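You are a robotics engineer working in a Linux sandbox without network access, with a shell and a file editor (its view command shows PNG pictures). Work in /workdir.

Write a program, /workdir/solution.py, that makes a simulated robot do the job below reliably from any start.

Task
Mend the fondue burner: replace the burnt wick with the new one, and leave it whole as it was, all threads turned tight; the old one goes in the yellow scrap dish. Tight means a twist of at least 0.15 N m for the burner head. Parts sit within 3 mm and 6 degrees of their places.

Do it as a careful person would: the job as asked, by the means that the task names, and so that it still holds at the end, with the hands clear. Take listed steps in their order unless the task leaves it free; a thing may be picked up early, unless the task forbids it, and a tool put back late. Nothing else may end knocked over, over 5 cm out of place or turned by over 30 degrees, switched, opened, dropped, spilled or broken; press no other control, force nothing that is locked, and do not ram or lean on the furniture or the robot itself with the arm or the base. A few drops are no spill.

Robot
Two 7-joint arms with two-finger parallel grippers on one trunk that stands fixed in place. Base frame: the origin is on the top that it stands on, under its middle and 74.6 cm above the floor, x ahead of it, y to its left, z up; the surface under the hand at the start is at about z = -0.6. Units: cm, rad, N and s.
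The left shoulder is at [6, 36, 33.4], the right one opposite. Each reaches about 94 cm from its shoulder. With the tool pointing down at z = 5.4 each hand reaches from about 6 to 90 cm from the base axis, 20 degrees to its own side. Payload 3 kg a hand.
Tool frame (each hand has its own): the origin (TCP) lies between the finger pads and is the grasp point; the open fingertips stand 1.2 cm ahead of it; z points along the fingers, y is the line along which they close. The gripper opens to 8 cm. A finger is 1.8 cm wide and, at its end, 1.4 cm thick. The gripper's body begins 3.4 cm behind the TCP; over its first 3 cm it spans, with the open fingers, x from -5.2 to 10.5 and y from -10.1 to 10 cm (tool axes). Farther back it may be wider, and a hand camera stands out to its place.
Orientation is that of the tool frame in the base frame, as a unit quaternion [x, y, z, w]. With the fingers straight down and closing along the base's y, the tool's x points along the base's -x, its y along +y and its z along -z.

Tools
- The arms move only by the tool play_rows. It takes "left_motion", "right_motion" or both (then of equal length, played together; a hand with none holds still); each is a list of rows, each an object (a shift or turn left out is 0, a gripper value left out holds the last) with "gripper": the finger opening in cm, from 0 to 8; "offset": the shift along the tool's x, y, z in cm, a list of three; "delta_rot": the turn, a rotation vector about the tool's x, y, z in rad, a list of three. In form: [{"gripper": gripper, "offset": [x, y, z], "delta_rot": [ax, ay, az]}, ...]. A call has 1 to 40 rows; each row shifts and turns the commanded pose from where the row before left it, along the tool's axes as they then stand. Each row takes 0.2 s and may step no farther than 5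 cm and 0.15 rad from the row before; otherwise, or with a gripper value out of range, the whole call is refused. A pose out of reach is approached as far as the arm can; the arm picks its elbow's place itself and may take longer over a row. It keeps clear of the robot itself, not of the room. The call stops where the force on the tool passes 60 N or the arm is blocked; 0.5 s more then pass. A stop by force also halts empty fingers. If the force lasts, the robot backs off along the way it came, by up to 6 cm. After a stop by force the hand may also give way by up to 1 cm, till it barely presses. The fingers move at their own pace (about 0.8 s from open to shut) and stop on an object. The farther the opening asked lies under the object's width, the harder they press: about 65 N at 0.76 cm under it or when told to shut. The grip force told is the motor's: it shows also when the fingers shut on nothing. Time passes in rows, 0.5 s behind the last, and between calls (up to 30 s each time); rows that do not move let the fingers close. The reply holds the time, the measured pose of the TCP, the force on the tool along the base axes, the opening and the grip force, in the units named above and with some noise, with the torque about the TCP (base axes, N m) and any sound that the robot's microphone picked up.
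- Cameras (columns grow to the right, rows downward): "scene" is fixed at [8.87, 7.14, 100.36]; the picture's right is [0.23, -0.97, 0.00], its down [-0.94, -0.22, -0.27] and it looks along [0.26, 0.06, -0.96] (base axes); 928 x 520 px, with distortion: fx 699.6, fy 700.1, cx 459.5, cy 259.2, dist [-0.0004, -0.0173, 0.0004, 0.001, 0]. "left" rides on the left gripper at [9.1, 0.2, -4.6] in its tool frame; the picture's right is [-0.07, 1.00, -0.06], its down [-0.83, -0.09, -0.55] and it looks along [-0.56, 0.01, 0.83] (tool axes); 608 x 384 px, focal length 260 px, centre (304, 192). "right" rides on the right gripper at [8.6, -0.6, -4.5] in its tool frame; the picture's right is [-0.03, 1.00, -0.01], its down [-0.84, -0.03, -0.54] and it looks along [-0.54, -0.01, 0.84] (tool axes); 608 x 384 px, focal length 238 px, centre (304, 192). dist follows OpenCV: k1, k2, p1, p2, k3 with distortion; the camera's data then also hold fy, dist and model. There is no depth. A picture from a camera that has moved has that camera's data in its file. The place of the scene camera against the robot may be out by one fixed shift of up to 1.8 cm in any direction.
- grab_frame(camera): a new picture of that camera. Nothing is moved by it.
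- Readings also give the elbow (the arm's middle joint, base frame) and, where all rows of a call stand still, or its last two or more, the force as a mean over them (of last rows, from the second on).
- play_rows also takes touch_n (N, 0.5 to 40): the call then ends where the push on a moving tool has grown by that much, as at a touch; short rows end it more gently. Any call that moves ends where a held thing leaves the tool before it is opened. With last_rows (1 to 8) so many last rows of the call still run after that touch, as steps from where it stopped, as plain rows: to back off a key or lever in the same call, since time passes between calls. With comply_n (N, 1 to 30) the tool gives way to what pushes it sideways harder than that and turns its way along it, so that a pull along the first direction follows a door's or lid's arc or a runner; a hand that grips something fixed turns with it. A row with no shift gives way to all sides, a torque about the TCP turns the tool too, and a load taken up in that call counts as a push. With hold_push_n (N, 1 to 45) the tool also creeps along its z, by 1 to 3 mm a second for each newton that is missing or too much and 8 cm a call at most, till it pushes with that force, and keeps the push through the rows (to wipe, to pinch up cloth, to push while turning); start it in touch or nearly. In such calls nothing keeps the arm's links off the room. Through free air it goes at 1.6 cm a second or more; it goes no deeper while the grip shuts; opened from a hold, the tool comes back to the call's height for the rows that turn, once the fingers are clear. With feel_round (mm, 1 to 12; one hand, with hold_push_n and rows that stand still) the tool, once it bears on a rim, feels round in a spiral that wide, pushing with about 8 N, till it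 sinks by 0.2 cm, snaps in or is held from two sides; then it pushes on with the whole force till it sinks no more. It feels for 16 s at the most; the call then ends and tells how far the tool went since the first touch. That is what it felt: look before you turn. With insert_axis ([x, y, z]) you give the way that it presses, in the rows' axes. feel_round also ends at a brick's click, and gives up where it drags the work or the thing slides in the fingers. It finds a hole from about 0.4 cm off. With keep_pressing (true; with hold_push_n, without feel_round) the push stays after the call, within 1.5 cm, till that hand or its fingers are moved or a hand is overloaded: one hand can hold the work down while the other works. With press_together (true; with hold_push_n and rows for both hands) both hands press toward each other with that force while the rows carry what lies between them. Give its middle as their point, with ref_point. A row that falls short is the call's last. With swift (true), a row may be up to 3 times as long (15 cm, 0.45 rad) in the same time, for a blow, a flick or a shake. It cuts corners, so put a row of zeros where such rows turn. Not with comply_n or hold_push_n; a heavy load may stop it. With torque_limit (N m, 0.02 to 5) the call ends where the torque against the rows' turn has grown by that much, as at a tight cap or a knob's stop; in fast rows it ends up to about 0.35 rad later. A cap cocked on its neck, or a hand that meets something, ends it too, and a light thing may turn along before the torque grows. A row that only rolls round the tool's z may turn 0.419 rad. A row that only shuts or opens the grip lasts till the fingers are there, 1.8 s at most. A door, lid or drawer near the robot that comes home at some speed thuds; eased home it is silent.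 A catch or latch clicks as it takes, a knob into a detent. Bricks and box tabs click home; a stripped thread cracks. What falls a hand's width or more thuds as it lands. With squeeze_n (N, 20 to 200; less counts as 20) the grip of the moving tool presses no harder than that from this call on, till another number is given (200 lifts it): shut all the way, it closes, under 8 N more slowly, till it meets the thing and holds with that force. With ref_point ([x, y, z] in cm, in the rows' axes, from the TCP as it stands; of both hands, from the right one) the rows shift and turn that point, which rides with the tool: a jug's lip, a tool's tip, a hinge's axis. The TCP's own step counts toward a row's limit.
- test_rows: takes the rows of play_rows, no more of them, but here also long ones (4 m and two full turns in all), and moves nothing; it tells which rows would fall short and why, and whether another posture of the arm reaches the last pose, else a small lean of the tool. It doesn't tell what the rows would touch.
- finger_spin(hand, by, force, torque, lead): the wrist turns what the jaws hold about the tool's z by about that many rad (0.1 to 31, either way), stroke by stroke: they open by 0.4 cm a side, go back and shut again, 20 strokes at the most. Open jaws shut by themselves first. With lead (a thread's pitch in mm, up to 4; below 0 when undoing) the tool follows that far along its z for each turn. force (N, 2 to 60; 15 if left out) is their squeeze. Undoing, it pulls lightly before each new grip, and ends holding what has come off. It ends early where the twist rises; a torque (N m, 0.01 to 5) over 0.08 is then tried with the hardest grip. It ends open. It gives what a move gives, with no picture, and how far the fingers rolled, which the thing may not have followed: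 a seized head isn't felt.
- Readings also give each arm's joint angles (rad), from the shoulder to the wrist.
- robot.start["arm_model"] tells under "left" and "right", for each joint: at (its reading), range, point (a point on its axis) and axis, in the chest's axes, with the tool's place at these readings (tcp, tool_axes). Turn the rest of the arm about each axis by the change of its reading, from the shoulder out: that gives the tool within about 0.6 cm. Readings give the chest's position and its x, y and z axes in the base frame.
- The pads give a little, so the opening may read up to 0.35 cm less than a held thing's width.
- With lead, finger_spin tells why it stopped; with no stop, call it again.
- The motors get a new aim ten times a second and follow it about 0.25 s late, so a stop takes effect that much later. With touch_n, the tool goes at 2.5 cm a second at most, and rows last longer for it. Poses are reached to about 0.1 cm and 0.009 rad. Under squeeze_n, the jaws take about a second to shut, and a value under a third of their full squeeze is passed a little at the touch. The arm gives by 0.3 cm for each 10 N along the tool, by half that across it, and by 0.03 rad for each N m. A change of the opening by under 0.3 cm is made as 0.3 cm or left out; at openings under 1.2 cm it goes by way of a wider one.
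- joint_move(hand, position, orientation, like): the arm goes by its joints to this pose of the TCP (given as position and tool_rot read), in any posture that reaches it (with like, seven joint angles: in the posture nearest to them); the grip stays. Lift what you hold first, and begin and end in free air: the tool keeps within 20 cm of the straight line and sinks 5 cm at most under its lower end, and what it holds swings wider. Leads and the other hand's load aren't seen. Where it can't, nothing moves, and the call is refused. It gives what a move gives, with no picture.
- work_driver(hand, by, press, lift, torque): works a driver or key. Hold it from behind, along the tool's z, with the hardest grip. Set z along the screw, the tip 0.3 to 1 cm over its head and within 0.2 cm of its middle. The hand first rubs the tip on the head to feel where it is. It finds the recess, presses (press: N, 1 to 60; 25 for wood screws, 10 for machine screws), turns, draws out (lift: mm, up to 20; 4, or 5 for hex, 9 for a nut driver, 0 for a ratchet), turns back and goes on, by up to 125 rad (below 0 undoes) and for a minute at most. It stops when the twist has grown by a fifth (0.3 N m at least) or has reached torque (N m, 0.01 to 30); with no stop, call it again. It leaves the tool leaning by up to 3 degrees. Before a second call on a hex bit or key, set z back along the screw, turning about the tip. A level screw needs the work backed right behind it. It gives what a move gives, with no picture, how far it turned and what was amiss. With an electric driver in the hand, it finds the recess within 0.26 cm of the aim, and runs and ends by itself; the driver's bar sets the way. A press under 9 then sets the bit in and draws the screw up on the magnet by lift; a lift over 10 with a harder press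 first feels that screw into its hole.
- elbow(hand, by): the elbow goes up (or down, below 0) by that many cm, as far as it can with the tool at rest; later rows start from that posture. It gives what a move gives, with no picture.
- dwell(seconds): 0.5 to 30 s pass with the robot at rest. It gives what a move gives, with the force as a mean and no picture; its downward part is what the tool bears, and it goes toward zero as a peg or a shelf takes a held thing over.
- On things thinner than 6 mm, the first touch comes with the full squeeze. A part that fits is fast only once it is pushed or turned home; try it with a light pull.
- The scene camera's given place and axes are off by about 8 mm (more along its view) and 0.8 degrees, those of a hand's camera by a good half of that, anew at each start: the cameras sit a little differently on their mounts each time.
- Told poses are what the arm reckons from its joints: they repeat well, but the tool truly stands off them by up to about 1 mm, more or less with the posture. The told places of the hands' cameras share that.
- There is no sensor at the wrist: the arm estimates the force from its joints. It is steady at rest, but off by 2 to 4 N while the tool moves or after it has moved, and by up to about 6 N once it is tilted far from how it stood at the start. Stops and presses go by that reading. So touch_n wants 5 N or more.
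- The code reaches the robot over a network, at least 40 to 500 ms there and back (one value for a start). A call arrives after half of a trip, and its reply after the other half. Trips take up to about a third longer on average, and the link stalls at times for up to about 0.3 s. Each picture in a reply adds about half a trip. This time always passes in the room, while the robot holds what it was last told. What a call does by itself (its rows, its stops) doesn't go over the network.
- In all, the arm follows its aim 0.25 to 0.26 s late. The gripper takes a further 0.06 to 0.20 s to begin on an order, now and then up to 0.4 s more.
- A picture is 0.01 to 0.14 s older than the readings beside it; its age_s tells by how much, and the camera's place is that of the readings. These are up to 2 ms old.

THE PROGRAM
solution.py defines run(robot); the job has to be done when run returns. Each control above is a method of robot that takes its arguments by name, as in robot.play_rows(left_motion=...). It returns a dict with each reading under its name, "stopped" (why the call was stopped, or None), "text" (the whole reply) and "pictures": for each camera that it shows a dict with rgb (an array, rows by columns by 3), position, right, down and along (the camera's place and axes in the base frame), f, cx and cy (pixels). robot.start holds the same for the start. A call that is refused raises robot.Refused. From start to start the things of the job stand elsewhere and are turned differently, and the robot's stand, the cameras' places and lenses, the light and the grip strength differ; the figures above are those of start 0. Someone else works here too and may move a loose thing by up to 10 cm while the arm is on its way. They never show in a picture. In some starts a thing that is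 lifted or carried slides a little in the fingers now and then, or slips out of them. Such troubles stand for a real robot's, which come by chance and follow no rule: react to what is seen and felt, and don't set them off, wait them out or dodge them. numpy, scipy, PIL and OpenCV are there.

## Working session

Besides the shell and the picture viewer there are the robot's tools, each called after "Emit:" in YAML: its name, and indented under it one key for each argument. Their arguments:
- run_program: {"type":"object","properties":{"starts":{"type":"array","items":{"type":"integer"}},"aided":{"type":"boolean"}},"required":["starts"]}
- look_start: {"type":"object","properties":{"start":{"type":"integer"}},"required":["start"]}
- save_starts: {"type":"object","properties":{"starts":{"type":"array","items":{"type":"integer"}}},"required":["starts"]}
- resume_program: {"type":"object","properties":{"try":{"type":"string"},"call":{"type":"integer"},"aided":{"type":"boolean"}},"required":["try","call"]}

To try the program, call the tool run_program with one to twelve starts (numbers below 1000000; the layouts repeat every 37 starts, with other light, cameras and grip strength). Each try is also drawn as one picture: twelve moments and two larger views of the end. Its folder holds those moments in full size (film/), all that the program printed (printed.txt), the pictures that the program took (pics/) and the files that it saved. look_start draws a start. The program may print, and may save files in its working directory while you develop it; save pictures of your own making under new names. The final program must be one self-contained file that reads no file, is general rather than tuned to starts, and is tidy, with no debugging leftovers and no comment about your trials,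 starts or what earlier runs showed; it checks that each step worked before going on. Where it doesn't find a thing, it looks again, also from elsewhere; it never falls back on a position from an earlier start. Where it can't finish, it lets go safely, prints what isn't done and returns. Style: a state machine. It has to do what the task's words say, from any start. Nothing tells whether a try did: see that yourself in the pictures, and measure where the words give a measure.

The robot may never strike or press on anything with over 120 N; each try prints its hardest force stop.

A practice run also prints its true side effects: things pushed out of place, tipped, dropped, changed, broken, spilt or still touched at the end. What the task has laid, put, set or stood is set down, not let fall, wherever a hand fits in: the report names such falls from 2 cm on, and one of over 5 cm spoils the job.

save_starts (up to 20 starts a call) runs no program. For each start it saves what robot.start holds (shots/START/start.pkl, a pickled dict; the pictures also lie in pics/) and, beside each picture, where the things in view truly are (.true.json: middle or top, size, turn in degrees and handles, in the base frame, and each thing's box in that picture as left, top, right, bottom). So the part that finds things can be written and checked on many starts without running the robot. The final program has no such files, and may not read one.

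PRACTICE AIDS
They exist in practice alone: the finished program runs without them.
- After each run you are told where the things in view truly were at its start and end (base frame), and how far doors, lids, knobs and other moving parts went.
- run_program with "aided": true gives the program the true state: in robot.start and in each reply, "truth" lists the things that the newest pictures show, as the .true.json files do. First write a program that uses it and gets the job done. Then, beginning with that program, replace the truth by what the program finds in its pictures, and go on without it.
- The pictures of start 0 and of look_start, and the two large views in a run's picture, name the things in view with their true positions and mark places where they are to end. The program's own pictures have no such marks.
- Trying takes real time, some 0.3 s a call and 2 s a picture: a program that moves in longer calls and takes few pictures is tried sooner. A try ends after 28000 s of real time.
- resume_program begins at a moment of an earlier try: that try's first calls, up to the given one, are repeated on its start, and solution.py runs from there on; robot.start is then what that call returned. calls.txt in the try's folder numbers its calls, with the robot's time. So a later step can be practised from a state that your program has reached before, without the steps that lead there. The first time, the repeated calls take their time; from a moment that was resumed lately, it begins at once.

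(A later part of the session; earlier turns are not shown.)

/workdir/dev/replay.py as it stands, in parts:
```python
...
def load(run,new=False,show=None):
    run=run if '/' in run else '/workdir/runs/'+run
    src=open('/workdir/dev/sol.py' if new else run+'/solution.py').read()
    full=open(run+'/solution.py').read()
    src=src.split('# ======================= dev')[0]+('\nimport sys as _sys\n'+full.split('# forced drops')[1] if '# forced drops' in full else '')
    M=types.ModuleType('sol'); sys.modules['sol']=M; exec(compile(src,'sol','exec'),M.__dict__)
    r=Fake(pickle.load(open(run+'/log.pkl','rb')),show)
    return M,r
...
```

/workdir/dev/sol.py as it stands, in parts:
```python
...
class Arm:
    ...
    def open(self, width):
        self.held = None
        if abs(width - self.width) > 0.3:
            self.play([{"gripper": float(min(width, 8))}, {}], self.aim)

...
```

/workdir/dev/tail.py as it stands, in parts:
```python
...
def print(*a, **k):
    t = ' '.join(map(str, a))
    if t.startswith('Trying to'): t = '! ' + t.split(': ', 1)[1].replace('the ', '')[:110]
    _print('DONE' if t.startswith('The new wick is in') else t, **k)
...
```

```bash
cd /workdir && cat src/e_arm.py
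```

```text
# ---------------------------------------------------------------- the arms

OVERHEAD = 44.0
ROWS_PER_CALL = 40
ARM_GIVE = 0.02  # cm for each newton along the tool, where the arm is stiffest

# Steps per row of 0.2 s.
BRISK, STEADY, GENTLE, CREEP = 3.5, 1.8, 0.4, 0.1
SINKING, AMONG_THINGS = 1.0, 15.0  # under this height the hand comes down so slowly that a stop by force is soft


def pointing_down(yaw, lean=0.0):
    """Tool axes with the camera facing along yaw. A positive lean tips the hand away from its camera."""
    return turn(yaw * UP) @ np.diag([-1.0, 1.0, -1.0]) @ turn([0, lean, 0])


class Arm:
    """One arm, with what it holds. It keeps the held thing's place in `things` up to date."""

    def __init__(self, robot, side, things):
        self.robot, self.side, self.things = robot, side, things
        self.outward = 1 if side == "left" else -1
        self.shoulder = np.add(robot.start["chest position"], robot.start["arm_model"][side]["point"][0])
        self.camera_error = np.zeros(7)
        self.calibrated = False
        self.held = None
        self.held_pose = None  # in the tool frame
        self.held_width = 0.0
        self.read(robot.start)

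    def read(self, reply):
        def reading(name):
            return np.asarray(reply[f"{self.side}_{name}"], float)

        self.pose = pose(reading("position"), Rotation.from_quat(reading("tool_rot")).as_matrix())
        self.aim = self.pose
        self.width, self.joints = float(reading("width")), reading("joint angles")
        self.push, self.twist = (-reading(name) @ self.pose[:3, 2] for name in ("ft_force", "wrist_torque"))
        self.stopped = reply["stopped"] or ""
        if self.held:
            self.hold(self.held, self.held_pose)
            if self.width < self.held_width - 0.6 or "left the tool" in self.stopped:
                lost, self.held = self.held, None
                raise Mishap(f"the {lost} slipped out of the fingers")

    def hold(self, name, held_pose):
        self.held, self.held_pose = name, held_pose
        self.things[name] = self.things[name]._replace(pose=self.pose @ held_pose)

    def easy_yaw(self, point):
        """The yaw that leaves the wrist in the middle of its range."""
        return bearing(point - self.shoulder) - 0.8 * self.outward

    def wind_up(self, tool):
        return wrap(bearing(tool[:3, 1]) - np.pi / 2 - self.easy_yaw(tool[:3, 3]))

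    def way(self, goals, step, twist=0.14, sink=SINKING):
        """Poses from the present aim through the goals, swinging round the shoulder and keeping the wrist in range."""
        poses, by_joint = [self.aim], self.outward * (self.joints[6] + 0.8)
        wound = by_joint + wrap(self.wind_up(self.aim) - by_joint)
        for end in goals:
            start = poses[-1]
            near, far = start[:3, 3] - self.shoulder, end[:3, 3] - self.shoulder
            sweep = wrap(bearing(far) - bearing(near))
            winding = wrap(self.wind_up(end) - wound)
            if abs(wound + winding) > max(abs(wound), np.pi) + 0.3:
                winding = self.wind_up(end) - wound
            spin, wound = sweep + winding, wound + winding
            lean = rotvec_of(start[:3, :3].T @ turn(-spin * UP) @ end[:3, :3])
            stretch = turn(-sweep * UP) @ far - near
            length = np.hypot(np.linalg.norm(stretch), sweep * np.linalg.norm([near[:2], far[:2]], axis=1).max())
            descent = -stretch[2] * (end[2, 3] < AMONG_THINGS)
            count = int(max(length / step, descent / sink, (abs(spin) + np.linalg.norm(lean)) / twist)) + 1
            poses += [pose(self.shoulder + turn(share * sweep * UP) @ (near + share * stretch),
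                           turn(share * spin * UP) @ start[:3, :3] @ turn(share * lean))
                      for share in np.arange(1, count + 1) / count]
        return poses[1:]

    def rows_to(self, poses):
        steps = [inverse(before) @ after for before, after in zip([self.aim, *poses], poses)]
        return [{"offset": step[:3, 3].tolist(), "delta_rot": rotvec_of(step[:3, :3]).tolist()} for step in steps]

    def can_reach(self, *goals):
        rows = self.rows_to(self.way(goals, step=15, twist=0.6, sink=15))
        return "fall short" not in self.robot.test_rows(**{f"{self.side}_motion": rows})["text"]

    def play(self, rows, aim=None, **options):
        """Play rows that should end at the aim. The aim is kept, drawn a little toward the reading, unless missed."""
        self.read(self.robot.play_rows(**{f"{self.side}_motion": rows}, **options))
        if aim is not None and not self.stopped and self.is_at(aim):
            error = inverse(aim) @ self.pose
            self.aim = aim @ pose(0.2 * error[:3, 3], turn(0.2 * rotvec_of(error[:3, :3])))

    def is_at(self, goal):
        distance, angle = apart(goal, self.pose)
        return distance < 0.3 and angle < 0.03

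    def follow(self, poses, **options):
        for first in range(0, len(poses), ROWS_PER_CALL):
            stretch = poses[first:first + ROWS_PER_CALL]
            self.play(self.rows_to(stretch), stretch[-1], **options)
            if self.stopped or not self.is_at(stretch[-1]):
                break

    def move(self, *goals, step=STEADY):
        """Go through free air. If that fails, come back the same way."""
        poses = [self.aim, *self.way(goals, step), goals[-1]]
        self.follow(poses[1:])
        if not self.stopped and not self.is_at(goals[-1]) and apart(goals[-1], self.pose)[0] < 2:
            self.follow(self.way(goals[-1:], step) + [goals[-1]])
        if self.stopped or apart(goals[-1], self.pose)[0] > 0.6:
            trouble = self.stopped or "out of reach"
            got_to = np.argmin([np.dot(apart(each, self.pose), (1, 15)) for each in poses])
            self.follow(self.way(poses[:got_to][::-1], step))
            raise Mishap(f"the {self.side} hand did not get to where it was sent: {trouble}")

    def feel_to(self, goal, slow_for=1.2):
        """Go toward a pose till the tool bears on something. Tells whether it did."""
        distance = apart(goal, self.aim)[0]
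        early = shifted(goal, (self.aim[:3, 3] - goal[:3, 3]) * min(1, slow_for / max(distance, 0.01)))
        for end, step, touch in ((early, GENTLE, 8), (goal, CREEP, 6)):
            self.follow(self.way([end], step), touch_n=touch)
            if "robot's body" in self.stopped:
                raise NoRoom(f"the {self.side} arm comes too close to the robot")
        return bool(self.stopped)

    def bear(self, push):
        """Press along the tool on what it touches, or ease off, to about this push."""
        for _ in range(4):
            if abs(push - self.push) > 5:
                self.play([{"offset": [0, 0, ARM_GIVE * (push - self.push) / 4]}] * 4 + [{}] * 3)

    def twist_at_rest(self):
        """The reading wanders, so take its mean over a while."""
        twists = []
        for _ in range(8):
            self.read(self.robot.dwell(seconds=1.5))
            twists.append(self.twist)
        return np.mean(twists)

    def roll(self, angle, lead=0.0, twist=0.12):
        """Turn about the tool's z, clockwise if positive, following a thread of this lead."""
        count = int(abs(angle) / twist) + 1
        row = {"offset": [0, 0, lead * angle / (2 * np.pi) / count], "delta_rot": [0, 0, angle / count]}
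        self.play([row] * count)
        if self.stopped:
            raise Mishap(f"the turn was {self.stopped}")

    def feel_round(self):
        """Feel in a spiral for the way in, where the held part has come down on a rim."""
        self.play([{}] * 3, hold_push_n=10, feel_round=3)
        self.bear(3)

    def spin(self, **how):
        self.read(self.robot.finger_spin(hand=self.side, **how))

    def open(self, width):
        self.held = None
        if abs(width - self.width) > 0.3:
            self.play([{"gripper": float(min(width, 8))}, {}], self.aim)

    def shut(self, squeeze):
        self.play([{"gripper": 0}, {}], self.aim, squeeze_n=squeeze)
        self.held_width = self.width

    def is_contorted(self):
        return abs(self.joints[2]) > 1.0

    def straighten(self):
        """Rows let the shoulder's joints drift against each other. Set them straight again, with the tool at rest."""
        point, orientation = self.aim[:3, 3], Rotation.from_matrix(self.aim[:3, :3]).as_quat()
        swung, wound = bearing(point - self.shoulder), self.wind_up(self.aim)
        straight = [-self.outward * swung, 0, 0, 2.1, 0, 1.1, self.outward * wound - 0.8]
        elbow_out = self.joints[0] > straight[0] + 0.65
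        if elbow_out or self.is_contorted():
            with suppress(self.robot.Refused):
                self.read(self.robot.joint_move(hand=self.side, position=point.tolist(),
                                                orientation=orientation.tolist(), like=straight))

    def fly_to(self, point, lean=0.0):
        """Go up, above all that stands on the table, and across."""
        for stop in (self.aim, pose(point, pointing_down(self.easy_yaw(point), lean))):
            stretched_by = max(flat_distance(stop[:3, 3], self.shoulder) - 70, 0)
            self.move(at_height(stop, OVERHEAD - 1.5 * stretched_by), step=BRISK)
            self.straighten()

    def withdraw(self):
        self.fly_to(self.shoulder + 38 * heading(0.55 * self.outward))

    def look(self):
        picture = self.robot.grab_frame(camera=self.side)["pictures"][self.side]
        return View(picture, self.camera_error, [Body(fingers(self.width), self.pose)])
```

```bash
cd /workdir && sed -n 1,330p src/f_handling.py
```

```text
# ---------------------------------------------------------------- handling

LOOK_FROM, HOVER, ABOVE_SEAT = 14.0, 4.0, 3.2
STROKE = 2.4
HOLD_LIGHTLY, HOLD_DOWN, HOLD_HARD = 22, 32, 50  # pushes that keep the loose stand from turning with the head
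RUNS_FREELY = 0.35  # N m; a free thread reads less than this
STUCK_FROM = 8  # a pull well over the weight of any one part
BETWEEN_THE_ARMS = np.array([34.0, 0.0, 0.0])
YAWS = np.arange(0, 2 * np.pi, np.pi / 18)
LEANS = np.arange(-0.6, 1.1, 0.15)

# The axis of a held thing, in the tool frame, that is easiest to stand upright: the camera's side leans least far.
HANDIEST_AXIS = turn([0, -0.15, 0]) @ -UP

# From where a hand's camera is calibrated on the burner: outward turn of the wrist, lean, and distance of the TCP.
CALIBRATION_VIEWS = ((0.0, 0.3, 25), (1.4, 0.3, 19), (0.5, 0.3, 12), (-0.8, 0.0, 12), (-1.4, 0.0, 18))


def grasps_by_spokes(kind, body):
    """Take the pot support by a spoke: best upright, deep, and with the camera over its far side."""
    return [(yaw + 10 * abs(lean) + 14 * raised,
             pose(apply(body.matrix @ frame, kind.grip + (0.7 * abs(lean) + raised) * UP),
                  (body.pose @ frame)[:3, :3] @ pointing_down(yaw, lean)))
            for frame, yaw, lean, raised in product(all_round(3), (0, np.pi), LEANS[:-3:2], (0, 0.2, 0.4))]


def grasps_standing(kind, body):
    """Take a round thing by its top, best from straight above."""
    axis = body.pose[:3, 2] * np.sign(body.pose[2, 2])
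    grip = body.middle + (kind.grip[2] - kind.shape.height / 2) * body.scale * axis
    return [(4 * abs(lean), pose(grip + 0.3 * abs(lean) * axis, turn(swing(UP, axis)) @ pointing_down(yaw, lean)))
            for yaw, lean in product(YAWS + yaw_of(body.pose), LEANS)]


def grasps_lying(kind, body):
    """Take a tumbled thing across its widest part, leaning so that it can be righted; failing that, by its ends."""
    widest = max(kind.shape.solids, key=lambda solid: solid.radius)
    grasps = []
    for quarter, skew, lean in product(range(4), (0, -0.15, 0.15, -0.3, 0.3), LEANS):
        axes = pointing_down(bearing(body.pose[:3, 2]) + quarter * np.pi / 2 + skew, lean)
        grip = body.middle if quarter % 2 else apply(body.matrix, (widest.low + widest.high) / 2 * UP)
        handiness = body.pose[:3, 2] @ axes @ HANDIEST_AXIS
        handiness = abs(handiness) if kind.two_way else handiness
        cost = 4 * abs(skew) + abs(lean) + 3 * (quarter % 2) - 7 * min(handiness, 0.6)
        grasps.append((cost, backed_off(pose(grip, axes), 0.4)))
        if quarter % 2 and kind.two_way:
            grasps.append((cost + 2, pose(grip + 1.6 * UP, axes)))
    return grasps


class Handler:
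    """Looks for things, picks them up and puts them down, with one arm at work and the other out of the way."""

    def __init__(self, robot):
        self.robot = robot
        self.place = Workplace()
        self.arms = [Arm(robot, side, self.place.things) for side in ("left", "right")]
        self.arm = None
        self.last_choice = None  # an arm and a tool pose
        self.shunned = []  # the choices after which the present step went wrong
        self.collar_height = np.inf  # where the fingers held the head while it was tight

    @property
    def held(self):
        return self.arm and self.arm.held

    # ---- choosing an arm

    def other_shoulder(self, arm):
        return self.arms[arm is self.arms[0]].shoulder

    def ease(self, arm, points):
        """How far inside the region in which an arm works freely, with its tool pointing down, each point lies."""
        points, board = np.asarray(points), self.place.board
        radius = flat_distance(points, arm.shoulder)
        ease = np.minimum(radius - 34, 75 - radius)
        if apply(inverse(board), arm.shoulder)[0] > self.place.board_half[0]:
            # It stands in line with the leaflet, which its shoulder would brush if it swung far round.
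            ease = np.minimum(ease, 20 * ((points - arm.shoulder) @ board[:3, 1] / radius - 0.45))
        return ease

    def use(self, arm):
        if arm is not self.arm or arm.is_contorted():
            self.withdraw()
            self.arm = arm
            arm.fly_to(self.place.things[STAND].position)
        if not arm.calibrated:
            self.calibrate()

    def use_arm_for(self, *points):
        def fitness(arm):
            mishaps = sum(arm is who for who, _ in self.shunned)
            return min(self.ease(arm, points).min(), 3) + 1.5 * (arm is self.arm) + 0.2 * arm.calibrated - mishaps

        if not self.held:
            self.use(max(self.arms, key=fitness))

    def withdraw(self):
        if self.arm:
            for tool in self.way_out(self.arm.aim):
                self.travel(at_height(tool, OVERHEAD))
            self.arm.withdraw()
            self.arm = None

    def calibrate(self):
        """Find the camera's error, and the burner's place and size, from several pictures of the burner."""
        arm, place = self.arm, self.place
        first = not any(each.calibrated for each in self.arms)
        middle, views = place.body(STAND).middle, []
        for wind_up, lean, distance in CALIBRATION_VIEWS:
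            axes = pointing_down(arm.easy_yaw(middle) + arm.outward * wind_up, lean)
            arm.move(backed_off(pose(middle, axes), distance), step=BRISK)
            views.append(self.look())
        spread = spreads((1, 1, 0.8 if first else 0.1), (0, 0, 0.1), size=0.04 * first,
                         camera=(0.5, 0.5, 0.5, 0.012, 0.012, 0.012, 0.004))
        sightings = place.sightings(STAND, views[0], middle, 2 * TILE)
        guesses = sightings[1:3] + [body._replace(pose=pose(body.position, axes)) for body in sightings[:1]
                                    for axes in place.ways_to_rest(STAND, middle, fallen=False)]
        matches = [fit(views, guess, [], spread, ((24, 11), *FROM_AFAR, FROM_AFAR[-1])) for guess in guesses]
        match = max(matches, key=lambda each: each.score, default=None)
        if not match or match.score < FITS_WELL:
            raise Mishap("the pictures of the burner do not agree")
        place.things[STAND], arm.camera_error, arm.calibrated = match.body, match.camera_error, True
        if first:
            for view in views:
                view.camera = view.camera.corrected(match.camera_error)
            place.measure_board(views)
            place.measure_leaflet(views)

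    # ---- planning

    def gaps(self, tool, jaws, obstacles):
        """How far the hand's body and the fingers stay from the things round them and from the ground."""
        obstacles = obstacles[flat_distance(obstacles, tool[:3, 3]) < 25]
        bodies = Body(PALM, tool), Body(jaws, tool)
        lowest = [points[points[:, 2] < points[:, 2].min() + 1.5] for points in (body.points for body in bodies)]
        return [min(body.gap_to(obstacles), np.min(points[:, 2] - self.place.level(points)))
                for body, points in zip(bodies, lowest)]

    def awkwardness(self, tool, jaws, obstacles):
        """What speaks against a tool pose: little room, much turning, an earlier mishap. It is inf without room."""
        arm = self.arm
        if tilt_of(-tool) > 1.1:
            return np.inf
        palm_gap, finger_gap = self.gaps(tool, jaws, obstacles)
        if palm_gap < 0.2 or finger_gap < -0.1:
            return np.inf
        arm_gap = flat_distance(apply(tool, PALM.points), self.other_shoulder(arm)).min()
        distance, angle = apart(tool, arm.aim)
        return (0.1 * arm.wind_up(tool) ** 2 + (0.6 if distance < 1.5 * HOVER else 0.1) * angle
                - 0.3 * min(palm_gap, 3) - 0.5 * min(finger_gap, 1) - 12 * min(finger_gap, 0.3) - 2 * min(arm_gap, 11)
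                + sum(np.less(apart(tool, failed), (6, 0.6)).all() for _, failed in self.shunned))

    def choose(self, options, to_grasp=None):
        """Of (cost, tool pose) pairs, the best pose that is clear of all other things and within reach."""
        def jaws(tool):
            return fingers(self.opening_for(to_grasp, tool) if to_grasp else self.arm.width + 1)

        obstacles = self.place.obstacles(but=to_grasp or self.arm.held)
        tools = np.array([tool for _, tool in options])
        costs = np.array([cost + self.awkwardness(tool, jaws(tool), obstacles) for cost, tool in options])
        for _ in range(min(np.isfinite(costs).sum(), 50)):
            best = costs.argmin()
            tool = tools[best]
            if min(self.gaps(backed_off(tool, HOVER), jaws(tool), obstacles)) > 0 and self.can_get_to(tool):
                self.last_choice = self.arm, tool
                return tool
            costs += 0.4 * (np.abs(tools - tool)[:, :3, :3].max((1, 2)) < 0.27)
            costs[best] = np.inf
        raise NoRoom(f"there is no room for the {self.arm.side} hand there")

    def shun_last_choice(self):
        if self.last_choice:
            self.shunned.append(self.last_choice)

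    def can_get_to(self, tool):
        hover = backed_off(tool, HOVER)
        approach = self.way_out(hover) or [backed_off(hover, HOVER)]
        return self.arm.can_reach(*self.way_out(self.arm.aim), *approach, hover, backed_off(tool, -0.5))

    def opening_for(self, name, tool):
        if self.place.has_tumbled(name):
            return round(2 * np.abs(apply(inverse(tool), self.place.body(name).points)[:, 1]).max() + 1.1, 1)
        return KINDS[name].opening

    def plan_grasp(self, name):
        kind, body = KINDS[name], self.place.body(name)
        grasps = grasps_by_spokes if kind.period else grasps_lying if self.place.has_tumbled(name) else grasps_standing
        return self.choose(grasps(kind, body), name)

    def upright_at(self, spot, yaw, share=1.0):
        """The tool pose that stands the held thing on a spot, righted by the given share."""
        arm = self.arm
        axes = pointing_down(yaw) @ turn(share * swing(arm.held_pose[:3, 2], -UP))
        body = self.place.things[arm.held]._replace(pose=pose(axes=axes) @ arm.held_pose)
        return body.resting_at(spot).pose @ inverse(arm.held_pose)

    def plan_set_down(self, spots):
        """The pose that stands the held thing on the handiest of some spots, as nearly upright as there is room for."""
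        shares = np.linspace(1, 0, int(tilt_of(-self.arm.held_pose) / 0.15) + 1)
        return self.choose([(0.3 * rank + 10 * (1 - share), self.upright_at(spot, yaw, share))
                            for (rank, spot), yaw, share in product(enumerate(spots), YAWS[::2], shares)])

    def plan_seating(self):
        """The pose that puts the held part on its seat; the pot support, if it can be, the way round that it was."""
        seat = self.place.seated(self.arm.held)
        if self.arm.held == SUPPORT:
            return self.choose([(cost, seat.pose @ frame @ inverse(self.arm.held_pose))
                                for cost, frame in zip((0, 1.5, 1.5), all_round(3))])
        return self.choose([(0, self.upright_at(seat.position, yaw)) for yaw in YAWS + yaw_of(seat.pose)])

    def way_out(self, tool):
        """Close by the other arm a hand may neither rise nor turn: the pose by which it comes and goes, if any."""
        shifts = np.linspace(0, 1, 21)[:, None] * (BETWEEN_THE_ARMS - tool[:3, 3]) * (1, 1, 0)
        distances = flat_distance(tool[:3, 3] + shifts, self.other_shoulder(self.arm))
        return [shifted(tool, shifts[np.argmax(distances > 32)])] if distances[0] < 28 else []

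    def way_up(self):
        tool = self.arm.aim
        return backed_off(tool, ABOVE_SEAT) if self.way_out(tool) else shifted(tool, ABOVE_SEAT * UP)

    def travel(self, goal):
        """Go to a pose, rising as far as it takes to pass over the burner and all else with what is held."""
        arm, stand = self.arm, self.place.things[STAND]
        lid = Tube(Colour.STEEL, PLATE.radius, *[KINDS[STAND].shape.height] * 2).surface()
        obstacles = np.vstack([self.place.obstacles(arm.held), apply(stand.matrix, lid)])
        moving = [Body(PALM, np.eye(4)), Body(fingers(arm.width), np.eye(4))]
        moving += [self.place.things[arm.held]._replace(pose=arm.held_pose)] if arm.held else []

        def safe_height(tool):
            near = obstacles[flat_distance(obstacles, tool[:3, 3]) < 18]
            for z in np.arange(near[:, 2].max(initial=0) + 8, tool[2, 3] - 1, -1.0):
                if min(body.moved(at_height(tool, max(z, tool[2, 3]))).gap_to(near) for body in moving) < 1.0:
                    return z + 1
            return tool[2, 3]

        def route(*goals):
            way = [arm.aim, *arm.way(goals, 2.5)]
            heights = ndimage.maximum_filter1d([safe_height(tool) for tool in way], 3)
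            heights = np.minimum(np.maximum.accumulate(heights), np.maximum.accumulate(heights[::-1])[::-1])
            return [*map(at_height, way, heights), goal]

        poses, detour = route(goal), self.way_out(arm.aim) + self.way_out(goal)
        if detour and not arm.can_reach(*poses[::len(poses) // 20 + 1]):
            poses = route(*detour, goal)
        arm.move(*poses, step=2.6)

    # ---- looking

    def look(self):
        return self.place.tuned(self.arm.look())

    def scene_view(self):
        self.withdraw()
        return self.place.tuned(View(self.robot.grab_frame(camera="scene")["pictures"]["scene"]))

    def look_at(self, point, distance=LOOK_FROM):
        options = [(2 * lean, backed_off(pose(point, pointing_down(yaw, lean)), distance))
                   for yaw, lean in product(YAWS[::2], (0, 0.25, 0.5))]
        self.travel(self.choose(options))
        return self.look()

    def first_views(self):
        """Pictures in which to look for the burner: the scene camera's, then each hand's from high up."""
        self.arm = None
        for arm in self.arms:
            arm.withdraw()
        yield self.scene_view()
        for arm in self.arms:
            for inward in (0.2, 0.6, 1.0):
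                point = arm.shoulder + 45 * heading(-inward * arm.outward)
                arm.fly_to(point, lean=0.4)
                view = arm.look()
                arm.withdraw()
                yield view

    def wide_views(self):
        """Pictures that take in much: the scene camera's, then the hand's from high over the board."""
        yield self.scene_view()
        for along in (0, 0.6, -0.6):
            point = apply(self.place.board, (-4, along * self.place.board_half[1], 0))
            self.use_arm_for(point)
            with suppress(NoRoom):
                yield self.look_at(point, 30)

    def places_to_try(self, name):
        """Where to look for a thing: where it was last, then wherever the wide pictures show its like."""
        place, tried = self.place, []
        if name in place.things:
            yield place.things[name]
        for view in self.wide_views():
            count = len(tried)
            for body in place.sightings(name, place.singled_out(name, view), place.board[:3, 3], 45, fallen=False):
                new = all(flat_distance(body.position, point) > 6 for point in tried)
                if new and len(tried) < count + 2:
                    tried.append(body.position)
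                    yield body

    def look_for(self, name, guess, goal):
        """Look at a place, and move over what shows there. Gives the merit of the match, and the picture."""
        place = self.place
        place.things[name] = guess
        with suppress(NoRoom):
            for _ in range(3):
                top = place.ground(place.things[name].middle, name) + KINDS[name].shape.height * UP
                self.use_arm_for(top, goal)
                view = self.look_at(top, 10 if name == STAND else LOOK_FROM)
                merit = place.spot(name, view)
                if not merit or flat_distance(place.things[name].middle, top) < 4:
                    return merit, view
        return 0, None

    def find(self, name):
        """Bring a hand over a thing, or over the burner that it is part of, and see how it lies. Gives the picture."""
        place, goal = self.place, self.place.goal(name)
        name, doubtful = place.whole_of(name), []
        for guess in self.places_to_try(name):
            merit, view = self.look_for(name, guess, goal)
            if merit > PLAUSIBLE:
                return view
            doubtful.append((merit, place.things[name]))
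        if place.accept(name, doubtful):
            merit, view = self.look_for(name, place.things[name], goal)
            if merit:
                return view
        raise Mishap(f"the {name} is nowhere to be seen")

    def check_hold(self, view):
        """See how the held thing sits in the fingers now."""
        arm = self.arm
```

```bash
cd /workdir && sed -n 330,595p src/f_handling.py
```

```text
        arm = self.arm
        body, others = self.place.things[arm.held], self.place.all_but(arm.held)
        roll = 0.02 if KINDS[arm.held].period else 0
        best = fit([view], body, others, spreads((0.03, 0.03, 0.03), (0.005, 0.005, roll)), FROM_NEAR, arm.pose)
        for slid_by in (0, 1.2):
            slid = fit([view], body.moved(pose(slid_by * arm.pose[:3, 2])), others,
                       spreads((0.4, 0.05, 0.4), (0.02, 0.2, roll)), FROM_AFAR, arm.pose)
            if slid.score > best.score + 0.05 + 0.1 * slid_by:
                best = slid
        arm.hold(arm.held, inverse(arm.pose) @ best.body.pose)

    # ---- picking up and putting down

    def hover_over(self, name):
        tool = self.plan_grasp(name)
        self.arm.open(self.opening_for(name, tool))
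        self.travel(backed_off(tool, HOVER))
        return tool

    def grasp(self, name):
        """Shut the fingers on a thing, after a look from above and one from close by."""
        place, whole = self.place, self.place.whole_of(name)
        from_above = self.find(name)
        if whole != STAND:
            on_plate = flat_distance(place.things[name].position, place.things[STAND].position) < PLATE.radius
            place.spot(STAND, from_above, least=0 if on_plate else LIKELY)  # it may have been moved into the way
        self.hover_over(name)
        if not place.confirm(whole, [from_above, self.look()]):
            place.doubt(whole)
            raise Mishap(f"the {name} is no longer where it was")
        self.close_on(name, self.hover_over(name))

    def close_on(self, name, tool):
        """Go down round a thing and shut. On the head, the fingertips first feel for the shoulder under its collar."""
        arm, kind, body = self.arm, KINDS[name], self.place.body(name)
        tumbled = self.place.has_tumbled(name)
        by_collar = name == HEAD and not tumbled
        touched = arm.feel_to(backed_off(tool, -0.5 * by_collar))
        if apart(arm.pose, tool)[0] > 0.45 + LONGEST_THREAD * by_collar:
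            self.place.doubt(name)
            raise Mishap(f"the fingers met something before they were round the {name}")
        if touched:
            arm.move(backed_off(arm.aim, 0.08))
        arm.shut(kind.squeeze)
        width, leeway = (np.ptp(self.as_held(name).points[:, 1]), 0.6) if tumbled else (kind.width * body.scale, 0.35)
        if abs(arm.width - width) > leeway:
            self.place.doubt(name)
            raise Mishap(f"the fingers did not get hold of the {name}")

    def shift_grip(self, tool):
        arm = self.arm
        arm.open(KINDS[HEAD].opening)
        arm.move(backed_off(arm.aim, 0.3), backed_off(tool, 0.3))
        self.close_on(HEAD, tool)

    def loosen(self, push):
        """Turn the grasped head back in short steps, pressing harder if it resists. Tells whether it gave."""
        arm = self.arm
        self.collar_height = min(self.collar_height, arm.pose[2, 3])
        slack, twists = arm.twist_at_rest(), []
        while len(twists) < 4 or (max(twists[-3:]) > RUNS_FREELY and len(twists) < 12):
            arm.bear(HOLD_HARD if max(twists, default=0) > RUNS_FREELY else push)
            arm.roll(-0.15, THREAD_PITCH, twist=0.04)
            twists.append(slack - arm.twist)
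        print("loosen", round(arm.push), " ".join("%.0f" % (100 * t) for t in twists))  #DEV
        arm.bear(0)
        return np.mean(twists[-3:]) < RUNS_FREELY

    def unscrew(self):
        """Turn the grasped head back, stroke by stroke, till it has come up its thread and rises no more."""
        arm, risen = self.arm, -np.inf
        stroke_start = pose(arm.aim[:3, 3], pointing_down(arm.easy_yaw(arm.aim[:3, 3]) - STROKE / 2))
        for _ in range(10):
            self.shift_grip(at_height(stroke_start, arm.pose[2, 3]))
            before, risen = risen, arm.pose[2, 3] - self.collar_height
            if risen > before + 0.55 * THREAD_PITCH * STROKE / (2 * np.pi):
                self.turn_back(STROKE, HOLD_LIGHTLY if risen > SHORTEST_THREAD / 2 else HOLD_DOWN)
            elif risen > SHORTEST_THREAD:
                return self.turn_back(STROKE / 3, HOLD_LIGHTLY)
            elif self.loosen(HOLD_HARD):
                risen = -np.inf
            else:
                raise Mishap("the burner head does not come up its thread")

    def turn_back(self, angle, push):
        self.arm.bear(push)
        self.arm.roll(-angle, THREAD_PITCH)
        self.arm.bear(0)

    def run_down(self):
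        """Spin the head, which stands on its thread, down till it begins to bind. The hand has to be on its axis."""
        arm, head = self.arm, self.place.things[HEAD]
        tool = pose(apply(head.matrix, KINDS[HEAD].grip), pointing_down(bearing(-arm.pose[:3, 0])))
        off_by, leaning = apart(tool, arm.pose)
        arm.held = None
        if off_by > 0.15 or leaning > 0.04:
            self.shift_grip(tool)
        for _ in range(3):
            arm.spin(by=16, force=40, lead=10 * THREAD_PITCH, torque=0.08)
            if arm.stopped:
                break

    def as_held(self, name):
        """A grasped thing in the tool frame. The flat pads have centred it and squared it up."""
        body = self.place.body(name).moved(inverse(self.arm.pose))
        axis = body.pose[:3, 2]
        square = axis * ((0, 1, 0) if abs(axis[1]) > 0.7 else (1, 0, 1))
        turned = turn(swing(axis, square / np.linalg.norm(square)))
        if KINDS[name].two_way and square @ HANDIEST_AXIS < 0:
            turned = turn([0, np.pi, 0]) @ turned
        return body.moved(pose(body.middle * (1, 0, 1), turned) @ pose(-body.middle))

    def take(self, name):
        """Note that the grasped thing now goes with the hand. The head's depth in it has been felt."""
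        self.place.unmount(name)
        body = self.as_held(name)
        felt = apply(body.matrix, KINDS[name].grip)[2] * (name == HEAD and tilt_of(-body.pose) < 0.1)
        self.arm.hold(name, shifted(body.pose, -felt * UP))

    def burner_came_along(self, since):
        """Whether the burner looks more as if it hung from the hand than as if it stood where it was."""
        arm, place, view = self.arm, self.place, self.look()
        stand, others = place.body(STAND), place.all_but(STAND)
        standing = fit([view], stand, others, spreads((0.5, 0.5, 0), (0, 0, 0.2)))
        hanging = fit([view], stand.moved(arm.pose @ inverse(since)), others,
                      spreads((0.1, 0.1, 0), (0.2, 0.2, 0.2)), frame=arm.pose)
        if standing.score < max(hanging.score + 0.15, 0.6): print("lift", arm.held, round(standing.score, 2), round(hanging.score, 2))  #DEV
        if standing.score < max(hanging.score, 0.7 * FITS_WELL):
            return True
        place.spot(STAND, view, least=LIKELY)
        return False

    def lift(self):
        """Lift the held thing, off the burner bit by bit. If it still holds fast after a centimetre, set it back."""
        arm, name, low = self.arm, self.arm.held, self.arm.aim
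        from_burner = self.place.on_burner(name)
        poses = np.array(arm.way([self.way_up()], 1.5 * CREEP))
        for stage in np.split(poses, (3, 6, 9)) if from_burner else [poses]:
            arm.follow([*stage, stage[-1]])
            should_be_free = apart(low, stage[-1])[0] > 1
            stuck = should_be_free and (arm.push < -STUCK_FROM or (from_burner and self.burner_came_along(low)))
            if stuck or arm.stopped:
                self.set_back(low)
                raise Mishap(f"the {name} does not come free")

    def set_back(self, tool):
        arm = self.arm
        for _ in range(3):  # a weight that goes off the hand feels like a touch
            if arm.push < 5 and not arm.is_at(tool):
                arm.feel_to(tool)
        arm.bear(0)
        arm.held = None

    def pick_up(self, name):
        if self.held != name:
            self.grasp(name)
            if name == HEAD and self.place.on_burner(HEAD) and tilt_of(self.place.body(HEAD).pose) < 0.08:
                self.unscrew()
            self.take(name)
            self.lift()

    def pick_up_upright(self, name):
        """A thing that can only be taken aslant is first stood in the open and taken anew."""
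        for _ in range(4):
            self.pick_up(name)
            if tilt_of(-self.arm.held_pose) < 0.1:
                return
            self.put_aside()
        raise Mishap(f"the {name} can't be taken upright")

    def let_go(self):
        arm = self.arm
        arm.open(arm.width + 1.0)
        arm.move(backed_off(arm.aim, HOVER), step=2 * GENTLE)

    def set_down(self, spots):
        arm = self.arm
        self.travel(shifted(self.plan_set_down(spots), ABOVE_SEAT * UP))
        self.check_hold(self.look())
        tool = self.plan_set_down(spots)
        self.travel(shifted(tool, ABOVE_SEAT * UP))
        touched = arm.feel_to(shifted(tool, -1.5 * UP), slow_for=2.3)
        if not touched or arm.pose[2, 3] > tool[2, 3] + 1.0:
            raise Mishap(f"the {arm.held} did not come down on the spot")
        self.let_go()

    def can_take_again(self, name, spot):
        kind, obstacles = KINDS[name], self.place.obstacles(name)
        jaws = fingers(kind.opening)
        return any(min(self.gaps(pose(spot + kind.grip[2] * UP, pointing_down(yaw)), jaws, obstacles)) > 0.3
                   for yaw in YAWS[::2])

    def put_aside(self):
        name = self.arm.held
        spots, cost = self.place.free_spots(name)
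        cost += 5 * np.maximum(2 - self.ease(self.arm, spots), 0)
        cost += 2 * np.maximum(28 - flat_distance(spots, self.other_shoulder(self.arm)), 0)
        cost += sum(10 * (flat_distance(spots, failed[:3, 3]) < 5) for _, failed in self.shunned)
        best = []
        for spot in spots[cost.argsort()]:
            if len(best) < 3 and all(flat_distance(spot, other) > 2.5 for other in best):
                if KINDS[name].period or self.can_take_again(name, spot):
                    best.append(spot)
        self.set_down(best)

    def put_straight_down(self):
        self.arm.feel_to(at_height(self.arm.aim, self.place.board[2, 3] - BOARD_THICKNESS))
        self.let_go()

    def put_in_dish(self):
        place = self.place
        for _ in range(3):
            floor = place.things[DISH].position + DISH_FLOOR * UP
            self.travel(shifted(self.plan_set_down([floor]), 8 * UP))
            if place.spot(DISH, self.look()) and flat_distance(floor, place.things[DISH].position) < 4:
                return self.set_down([place.things[DISH].position + DISH_FLOOR * UP])
        raise Mishap("the dish is no longer where it was")

    def lower_onto_seat(self, short_by=0.0):
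        """Bring the held part over the burner, line it up by sight, and lower it till it bears."""
        arm, place, name = self.arm, self.place, self.arm.held
        over_pins = max(KINDS[STAND].shape.height + 2 - KINDS[name].seat, ABOVE_SEAT)
        self.travel(shifted(self.plan_seating(), over_pins * UP))
        for height, then in ((over_pins, ABOVE_SEAT), (ABOVE_SEAT, ABOVE_SEAT - 0.4)):
            view = self.look()
            self.check_hold(view)
            if not place.spot(STAND, view):
                raise Mishap("the burner is no longer where it was")
            tool = self.plan_seating()
            arm.move(shifted(tool, height * UP), shifted(tool, then * UP))

        def too_high():
            return place.things[name].position[2] > place.seated(name).position[2] + short_by + 0.25

        for _ in range(3):  # the force is read so roughly that a touch may be none
            if too_high() and arm.push < 15:
                arm.feel_to(shifted(tool, -0.5 * UP), slow_for=2.4)
        if too_high():
            arm.feel_round()
        if too_high():
            raise Mishap(f"the {name} does not go down onto its seat")

    def check_seat(self, name):
        """Look at a part from close by and from higher up. If it sits where it belongs, note that and tell so."""
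        arm, place = self.arm, self.place
        views = [self.look()]
        arm.move(backed_off(arm.aim, 7))
        views.append(self.look())
        place.unmount(name)
        place.things[name] = place.seated(name)
        if place.confirm(STAND, views) and place.confirm(name, views):
            body = place.things[name]
            if np.linalg.norm(body.middle - place.seated(name).middle) < 0.28 and tilt_of(body.pose) < 0.09:
                place.mount(name)
        return name in place.mounted

    def turn_burner(self, angle):
        """Turn the whole burner about its axis, by the pot support in the fingers."""
        stand = self.place.things[STAND]
        motions = [pose(stand.position, turn(share * angle * UP)) @ pose(-stand.position)
                   for share in np.linspace(0, 1, 20)]
        self.choose([(0, motions[-1] @ self.arm.aim)], SUPPORT)
        self.arm.move(*(motion @ self.arm.aim for motion in motions))
        self.place.things[STAND] = stand.moved(motions[-1])
```

```bash
cd /workdir && ls runs/062_start202/pics | grep json | wc -l; python - <<'E'
import json,glob,numpy as np
np.set_printoptions(suppress=True,precision=2)
for f in sorted(glob.glob('runs/062_start202/pics/*.json')):
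    if 'true' in f: continue
    d=json.load(open(f))
    print(f.split('/')[-1],np.array(d['position']),np.array(d['along']),d.get('t'))
E
awk '$2>440 && $2<600' runs/062_start202/calls.txt | awk '{printf "%s:%s:%s ",$1,$2,substr($4,1,4)}'
```

```text
72
000_left.json [31.76 39.27 41.11] [ 0.61 -0.02 -0.79] None
000_right.json [46.65  6.65 35.47] [ 0.49 -0.06 -0.87] None
000_scene.json [11.11  0.77 95.83] [ 0.1   0.24 -0.97] None
007_scene.json [11.11  0.77 95.83] [ 0.1   0.24 -0.97] None
008_scene.json [11.11  0.77 95.83] [ 0.1   0.24 -0.97] None
013_right.json [33.55  9.74 36.71] [-0.    0.22 -0.98] None
015_right.json [32.1   8.82 31.01] [ 0.22  0.04 -0.97] None
018_right.json [32.68  5.94 24.36] [ 0.1   0.19 -0.98] None
020_right.json [41.3   5.09 22.45] [-0.4   0.29 -0.87] None
023_right.json [42.45 10.3  28.47] [-0.49  0.01 -0.87] None
028_right.json [38.76 22.98 21.75] [-0.35  0.36 -0.87] None
035_scene.json [11.11  0.77 95.83] [ 0.1   0.24 -0.97] None
042_right.json [16.5  25.42 24.47] [ 0.02 -0.06 -1.  ] None
047_right.json [29.52  0.28 25.04] [ 0.14  0.48 -0.87] None
052_right.json [34.96  4.22 19.65] [-0.26  0.42 -0.87] None
063_right.json [34.93  4.2  16.95] [-0.26  0.42 -0.87] None
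066_right.json [34.92  4.22 18.97] [-0.26  0.42 -0.87] None
069_right.json [ 38.62 -20.01  10.16] [-0.2   0.46 -0.87] None
081_right.json [35.54  1.39 25.06] [-0.2   0.45 -0.87] None
085_right.json [36.55  2.14 17.93] [-0.26  0.42 -0.87] None
096_right.json [36.65  2.09 15.22] [-0.26  0.42 -0.87] None
099_right.json [36.59  2.05 17.19] [-0.26  0.42 -0.87] None
102_right.json [ 20.94 -11.1   11.57] [ 0.14  0.48 -0.87] None
113_right.json [29.55  0.3  25.14] [ 0.14  0.47 -0.87] None
117_right.json [36.56  2.19 16.47] [-0.26  0.42 -0.87] None
151_right.json [38.01  3.51 25.05] [-0.35  0.35 -0.87] None
154_right.json [38.02  3.51 25.05] [-0.35  0.35 -0.87] None
158_right.json [36.59  2.14 16.34] [-0.26  0.42 -0.87] None
235_right.json [30.26  0.25 14.  ] [ 0.1   0.48 -0.87] None
237_right.json [30.33  0.25 15.97] [ 0.1   0.48 -0.87] None
240_right.json [ 26.47 -14.41  12.98] [ 0.13  0.48 -0.87] None
251_right.json [27.84 18.11 21.59] [ 0.14  0.47 -0.87] None
255_right.json [29.75  0.27 25.02] [ 0.14  0.47 -0.87] None
260_right.json [36.78  2.03 14.46] [-0.26  0.42 -0.87] None
269_right.json [36.66  2.01 11.85] [-0.26  0.42 -0.87] None
271_right.json [36.66  2.02 13.81] [-0.26  0.42 -0.87] None
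276_right.json [36.1  21.29 16.98] [-0.35  0.36 -0.87] None
280_right.json [36.19 21.33 12.16] [-0.35  0.36 -0.87] None
291_right.json [36.27 21.36 22.81] [-0.35  0.35 -0.87] None
296_right.json [13.15 23.31 23.29] [-0.06 -0.01 -1.  ] None
308_right.json [ 7.6  21.78 14.27] [ 0.14  0.36 -0.92] None
319_right.json [13.01 23.29 23.3 ] [-0.06 -0.01 -1.  ] None
345_right.json [14.42 23.96 23.21] [-0.   -0.05 -1.  ] None
357_right.json [ 7.24 21.84 14.05] [ 0.15  0.35 -0.93] None
375_right.json [23.82 11.18 22.36] [-0.2   0.45 -0.87] None
380_right.json [19.25 12.   12.5 ] [-0.04  0.49 -0.87] None
392_right.json [36.54  2.   20.35] [-0.25  0.42 -0.87] None
395_right.json [36.61  2.03 13.75] [-0.26  0.42 -0.87] None
402_right.json [36.56  2.   14.49] [-0.26  0.42 -0.87] None
405_right.json [36.57  2.01 21.54] [-0.26  0.42 -0.87] None
408_right.json [ 32.47 -13.22  23.28] [-0.2   0.45 -0.87] None
412_right.json [ 26.98 -14.49  13.74] [ 0.11  0.49 -0.87] None
422_right.json [36.69  2.13 21.45] [-0.26  0.42 -0.87] None
425_right.json [36.74  1.97 15.49] [-0.26  0.42 -0.87] None
440_right.json [30.55  0.05 16.28] [ 0.09  0.49 -0.87] None
442_right.json [30.41 -0.02 23.27] [ 0.09  0.49 -0.87] None
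445_right.json [29.62  0.15 25.07] [ 0.14  0.47 -0.87] None
449_right.json [36.7   2.02 16.31] [-0.27  0.42 -0.87] None
523_right.json [ 23.85 -11.06  22.14] [-0.03  0.49 -0.87] None
527_right.json [ 20.73 -10.92  12.02] [ 0.14  0.47 -0.87] None
537_right.json [36.77  2.09 19.98] [-0.27  0.42 -0.87] None
540_right.json [36.72  2.02 17.07] [-0.26  0.42 -0.87] None
547_right.json [36.74  1.95 17.7 ] [-0.27  0.43 -0.86] None
549_right.json [36.76  1.9  24.67] [-0.27  0.43 -0.86] None
552_right.json [ 39.94 -22.24  20.7 ] [-0.2   0.45 -0.87] None
555_right.json [ 38.52 -19.86  10.93] [-0.2   0.45 -0.87] None
565_right.json [35.04  4.41 18.9 ] [-0.26  0.42 -0.87] None
568_right.json [34.99  4.32 19.31] [-0.24  0.39 -0.89] None
575_right.json [34.88  4.4  20.06] [-0.24  0.39 -0.89] None
577_right.json [34.71  4.71 27.09] [-0.24  0.39 -0.89] None
580_right.json [35.67  1.35 25.09] [-0.2   0.45 -0.87] None
584_right.json [33.83 19.32 22.85] [-0.2   0.45 -0.87] None
255:442.2:play 256:442.3:grab 257:445.2:test 258:445.2:test 259:445.3:test 260:445.4:test 261:445.5:test 262:445.6:test 263:445.7:test 264:446.9:play 265:447.2:test 266:450.6:play 267:451.5:play 268:451.6:grab 269:454.2:test 270:454.7:test 271:463.9:play 272:472.5:play 273:474.5:play 274:476.3:play 275:476.5:test 276:476.8:test 277:480.2:play 278:480.3:grab 279:483.1:test 280:483.2:test 281:483.3:test 282:483.4:test 283:483.5:test 284:483.6:test 285:483.7:test 286:483.8:test 287:484.1:test 288:487.5:play 289:490.6:play 290:492.4:play 291:492.6:test 292:496.4:play 293:497.4:play 294:504.6:join 295:512.4:play 296:513.4:play 297:514.4:play 298:520.2:play 299:520.4:test 300:520.5:test 301:520.6:test 302:527.8:play 303:527.9:grab 304:530.4:test 305:530.5:test 306:530.6:test 307:530.7:test 308:530.8:test 309:530.9:test 310:531.0:test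 311:531.1:test 312:531.3:test 313:534.3:play 314:534.4:grab 315:537.0:test 316:537.5:test 317:546.7:play 318:554.0:play 319:556.4:play 320:559.6:play 321:561.8:play 322:567.0:play 323:567.6:test 324:567.9:test 325:570.0:play 326:571.2:play 327:573.0:play 328:573.2:test 329:573.3:test 330:575.9:play 331:575.9:grab 332:581.0:test 333:582.4:play 334:582.6:test 335:585.8:play 336:585.9:grab 337:588.8:test 338:588.9:test 339:590.3:play 340:592.5:play 341:595.5:play 342:597.6:play 
```

```bash
cd /workdir && python - <<'E'
import cv2,numpy as np,glob
d='runs/062_start202/pics/'
ims=[cv2.imread(d+n+'_right.png') if glob.glob(d+n+'_right.png') else cv2.imread(glob.glob(d+n+'_right.*g')[0]) for n in ['296','308','319','345','357','375']]
cv2.imwrite('/tmp/m.png',np.vstack([np.hstack(ims[:3]),np.hstack(ims[3:])]))
E
python dev/replay.py 063_start202 -m 270,370 2>&1 | cut -c1-330 | head -90
```

```text
   >>> 115 loosen 29 30 24 12 9
   >>> 327 Trying to put the new wick in: there is no room for the right hand there.
   332 hold new wick edge 0.87 was ? now ?
   346 match new wick 1 merit 1.40 edge 0.97 like [0.87] ?
   346 match burner stand 1 merit 1.33 edge 0.88 like [0.89] ?
   350 match new wick 2 merit 1.39 edge 0.96 like [0.86 0.86] ?
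   359 hold new wick edge 0.88 was ? now ?
   359 match burner stand 1 merit 1.34 edge 0.89 like [0.9] ?
   362 hold new wick edge 0.92 was ? now ?
   362 match burner stand 1 merit 1.26 edge 0.85 like [0.84] ?
log ends
```

View /tmp/m.png

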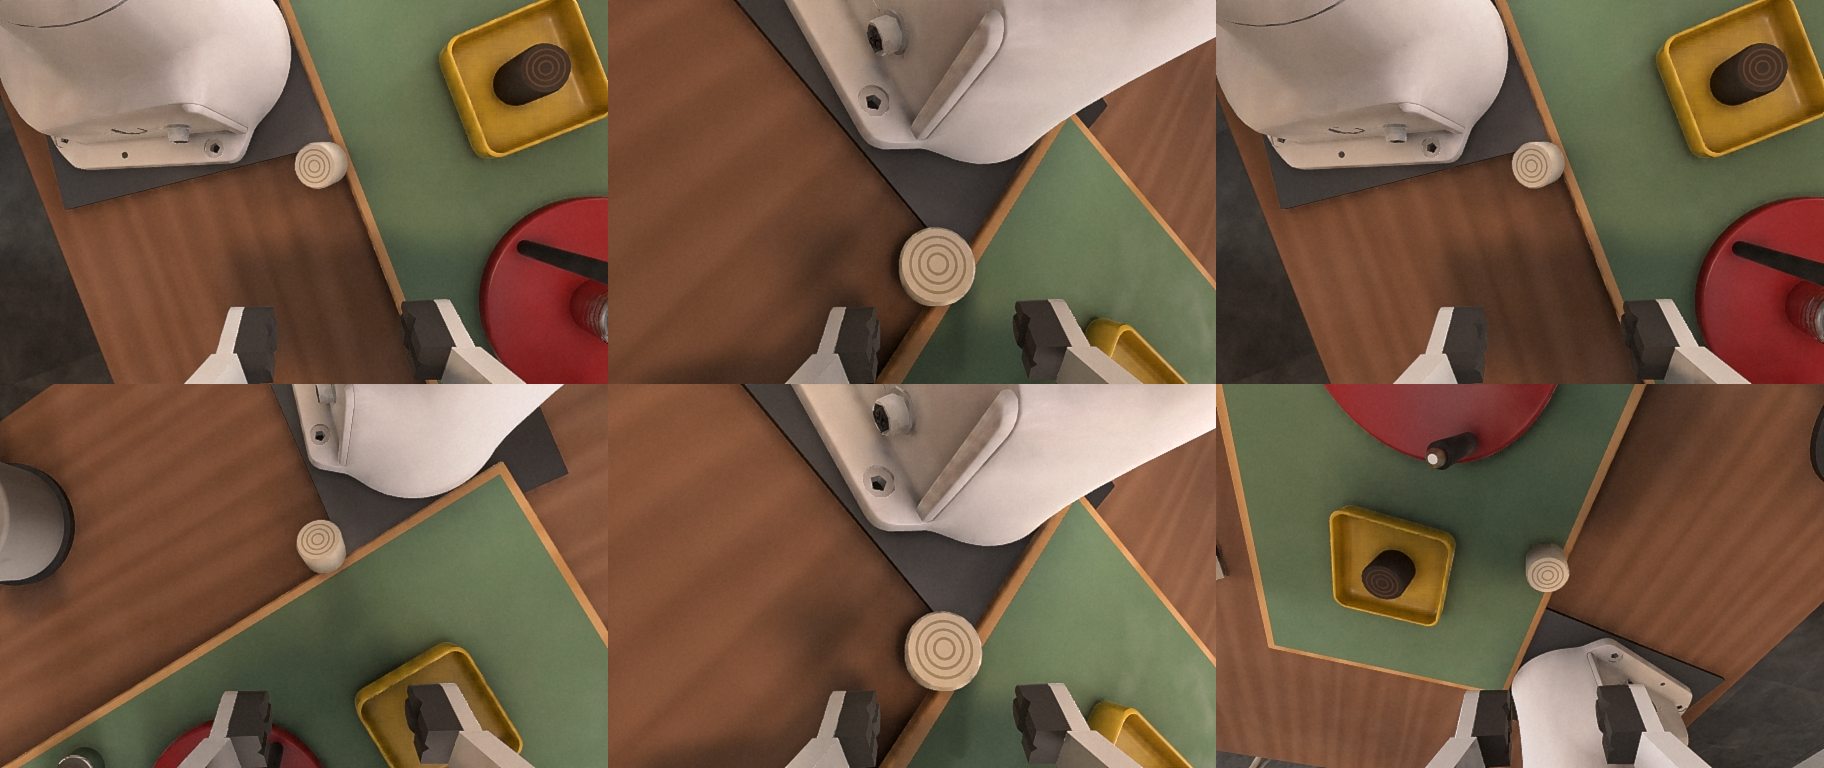

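```bash
cd /workdir && cat > solution.py <<'E'
def run(robot):
    s = robot.start
    print(s["text"][:1800])
    r = robot.grab_frame(camera="scene")
    r = robot.grab_frame(camera="right")
    r = robot.grab_frame(camera="left")
E
python dev/replay.py 063_start202 -c 268,336 2>&1 | cut -c1-260 | grep -v " test " | head -60; python dev/replay.py 063_start202 -c 268,336 2>&1 | grep " test " | cut -c1-220 | sed -n '1,4p;$p'
```

```text
   >>> 115 loosen 29 30 24 12 9
268 t458 r move<travel<hover_over<grasp [13.21, 21.82, 5.75] F [-0.2, -1.5, 3.6] Tz 0.11 w 4.81 j3,7 0.843 -2.314  ['the right forearm leant on something, up to 4 N']
269 grab right look<look<grasp<pick_up<pick_up_upright<fit
272 t471 r move<travel<hover_over<grasp [25.12, 9.12, 14.36] F [1.0, -0.1, 0.7] Tz -0.02 w 4.81 j3,7 1.052 -2.039  ['the right forearm leant on something, up to 13 N']
273 t479 r move<travel<hover_over<grasp [12.1, 22.15, 7.22] F [1.1, -1.3, 3.0] Tz 0.19 w 4.81 j3,7 0.527 -1.595  
274 t480 r move<travel<hover_over<grasp [12.09, 22.15, 6.43] F [-0.6, -1.6, 2.9] Tz 0.07 w 4.81 j3,7 0.531 -1.587  
275 t482 r feel_to<close_on<grasp<pick_up [12.45, 23.64, 4.08] F [-0.5, -2.0, 2.9] Tz 0.24 w 4.81 j3,7 0.496 -1.588  
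276 t486 r feel_to<close_on<grasp<pick_up [12.61, 24.33, 3.15] F [0.4, -2.3, 4.0] Tz 0.15 w 4.81 j3,7 0.48 -1.59  
277 t488 r shut<close_on<grasp<pick_up<pick_up_up [12.61, 24.33, 3.15] F [0.4, -2.3, 4.0] Tz 0.16 w 3.43 j3,7 0.48 -1.59  
278 t493 r lift<pick_up<pick_up_upright<fit [12.2, 22.48, 5.9] F [-0.1, -1.8, 1.9] Tz 0.07 w 3.43 j3,7 0.534 -1.6  
   >>> 327 Trying to put the new wick in: there is no room for the right hand there.
328 t500 r move<back_away<safely [11.81, 20.76, 8.56] F [1.1, -1.4, 1.0] Tz 0.08 w 3.43 j3,7 0.564 -1.583  
331 t508 r move<travel<set_down<put_aside [36.6, -2.4, 7.19] F [0.9, -1.3, 2.2] Tz 0.23 w 3.43 j3,7 1.114 -1.728  
332 grab right look<look<set_down<put_aside<pick_up_upright<fit
334 t510 r move<travel<set_down<put_aside [36.6, -2.4, 7.3] F [0.5, -0.8, 1.6] Tz 0.13 w 3.43 j3,7 1.115 -1.726  
335 t512 r feel_to<set_down<put_aside<pick_up_upr [36.64, -2.35, 4.77] F [0.6, -1.4, 2.6] Tz 0.24 w 3.43 j3,7 1.033 -1.752  
336 t515 r feel_to<set_down<put_aside<pick_up_upr [36.63, -2.38, 3.87] F [-0.1, -2.2, 2.5] Tz 0.2 w 3.43 j3,7 1.009 -1.759 row 13 (right hand): TOUCH 
log ends
271 test right right hand would fall short: row 4, 5, 6, 7, 8, 9, 10, 11, 12, 13, 14, 15, 16, 17, 18, 19 (row 4: the arm would meet the robot's body; short by 0.1 cm and 0.244 rad; anot
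279 test right right hand would fall short: row 2 (row 2: joint 6 at its end (1 is at the shoulder); short by 1.0 cm and 0.0 rad; another posture of the arm reaches the last pose)
280 test right right hand would fall short: row 2 (row 2: joint 6 at its end (1 is at the shoulder); short by 1.0 cm and 0.0 rad; another posture of the arm reaches the last pose)
281 test right right hand would fall short: row 2 (row 2: joint 6 at its end (1 is at the shoulder); short by 1.0 cm and 0.0 rad; another posture of the arm reaches the last pose)
327 test right right hand would fall short: row 2 (row 2: joint 6 at its end (1 is at the shoulder); short by 1.0 cm and 0.0 rad; another posture of the arm reaches the last pose)
```

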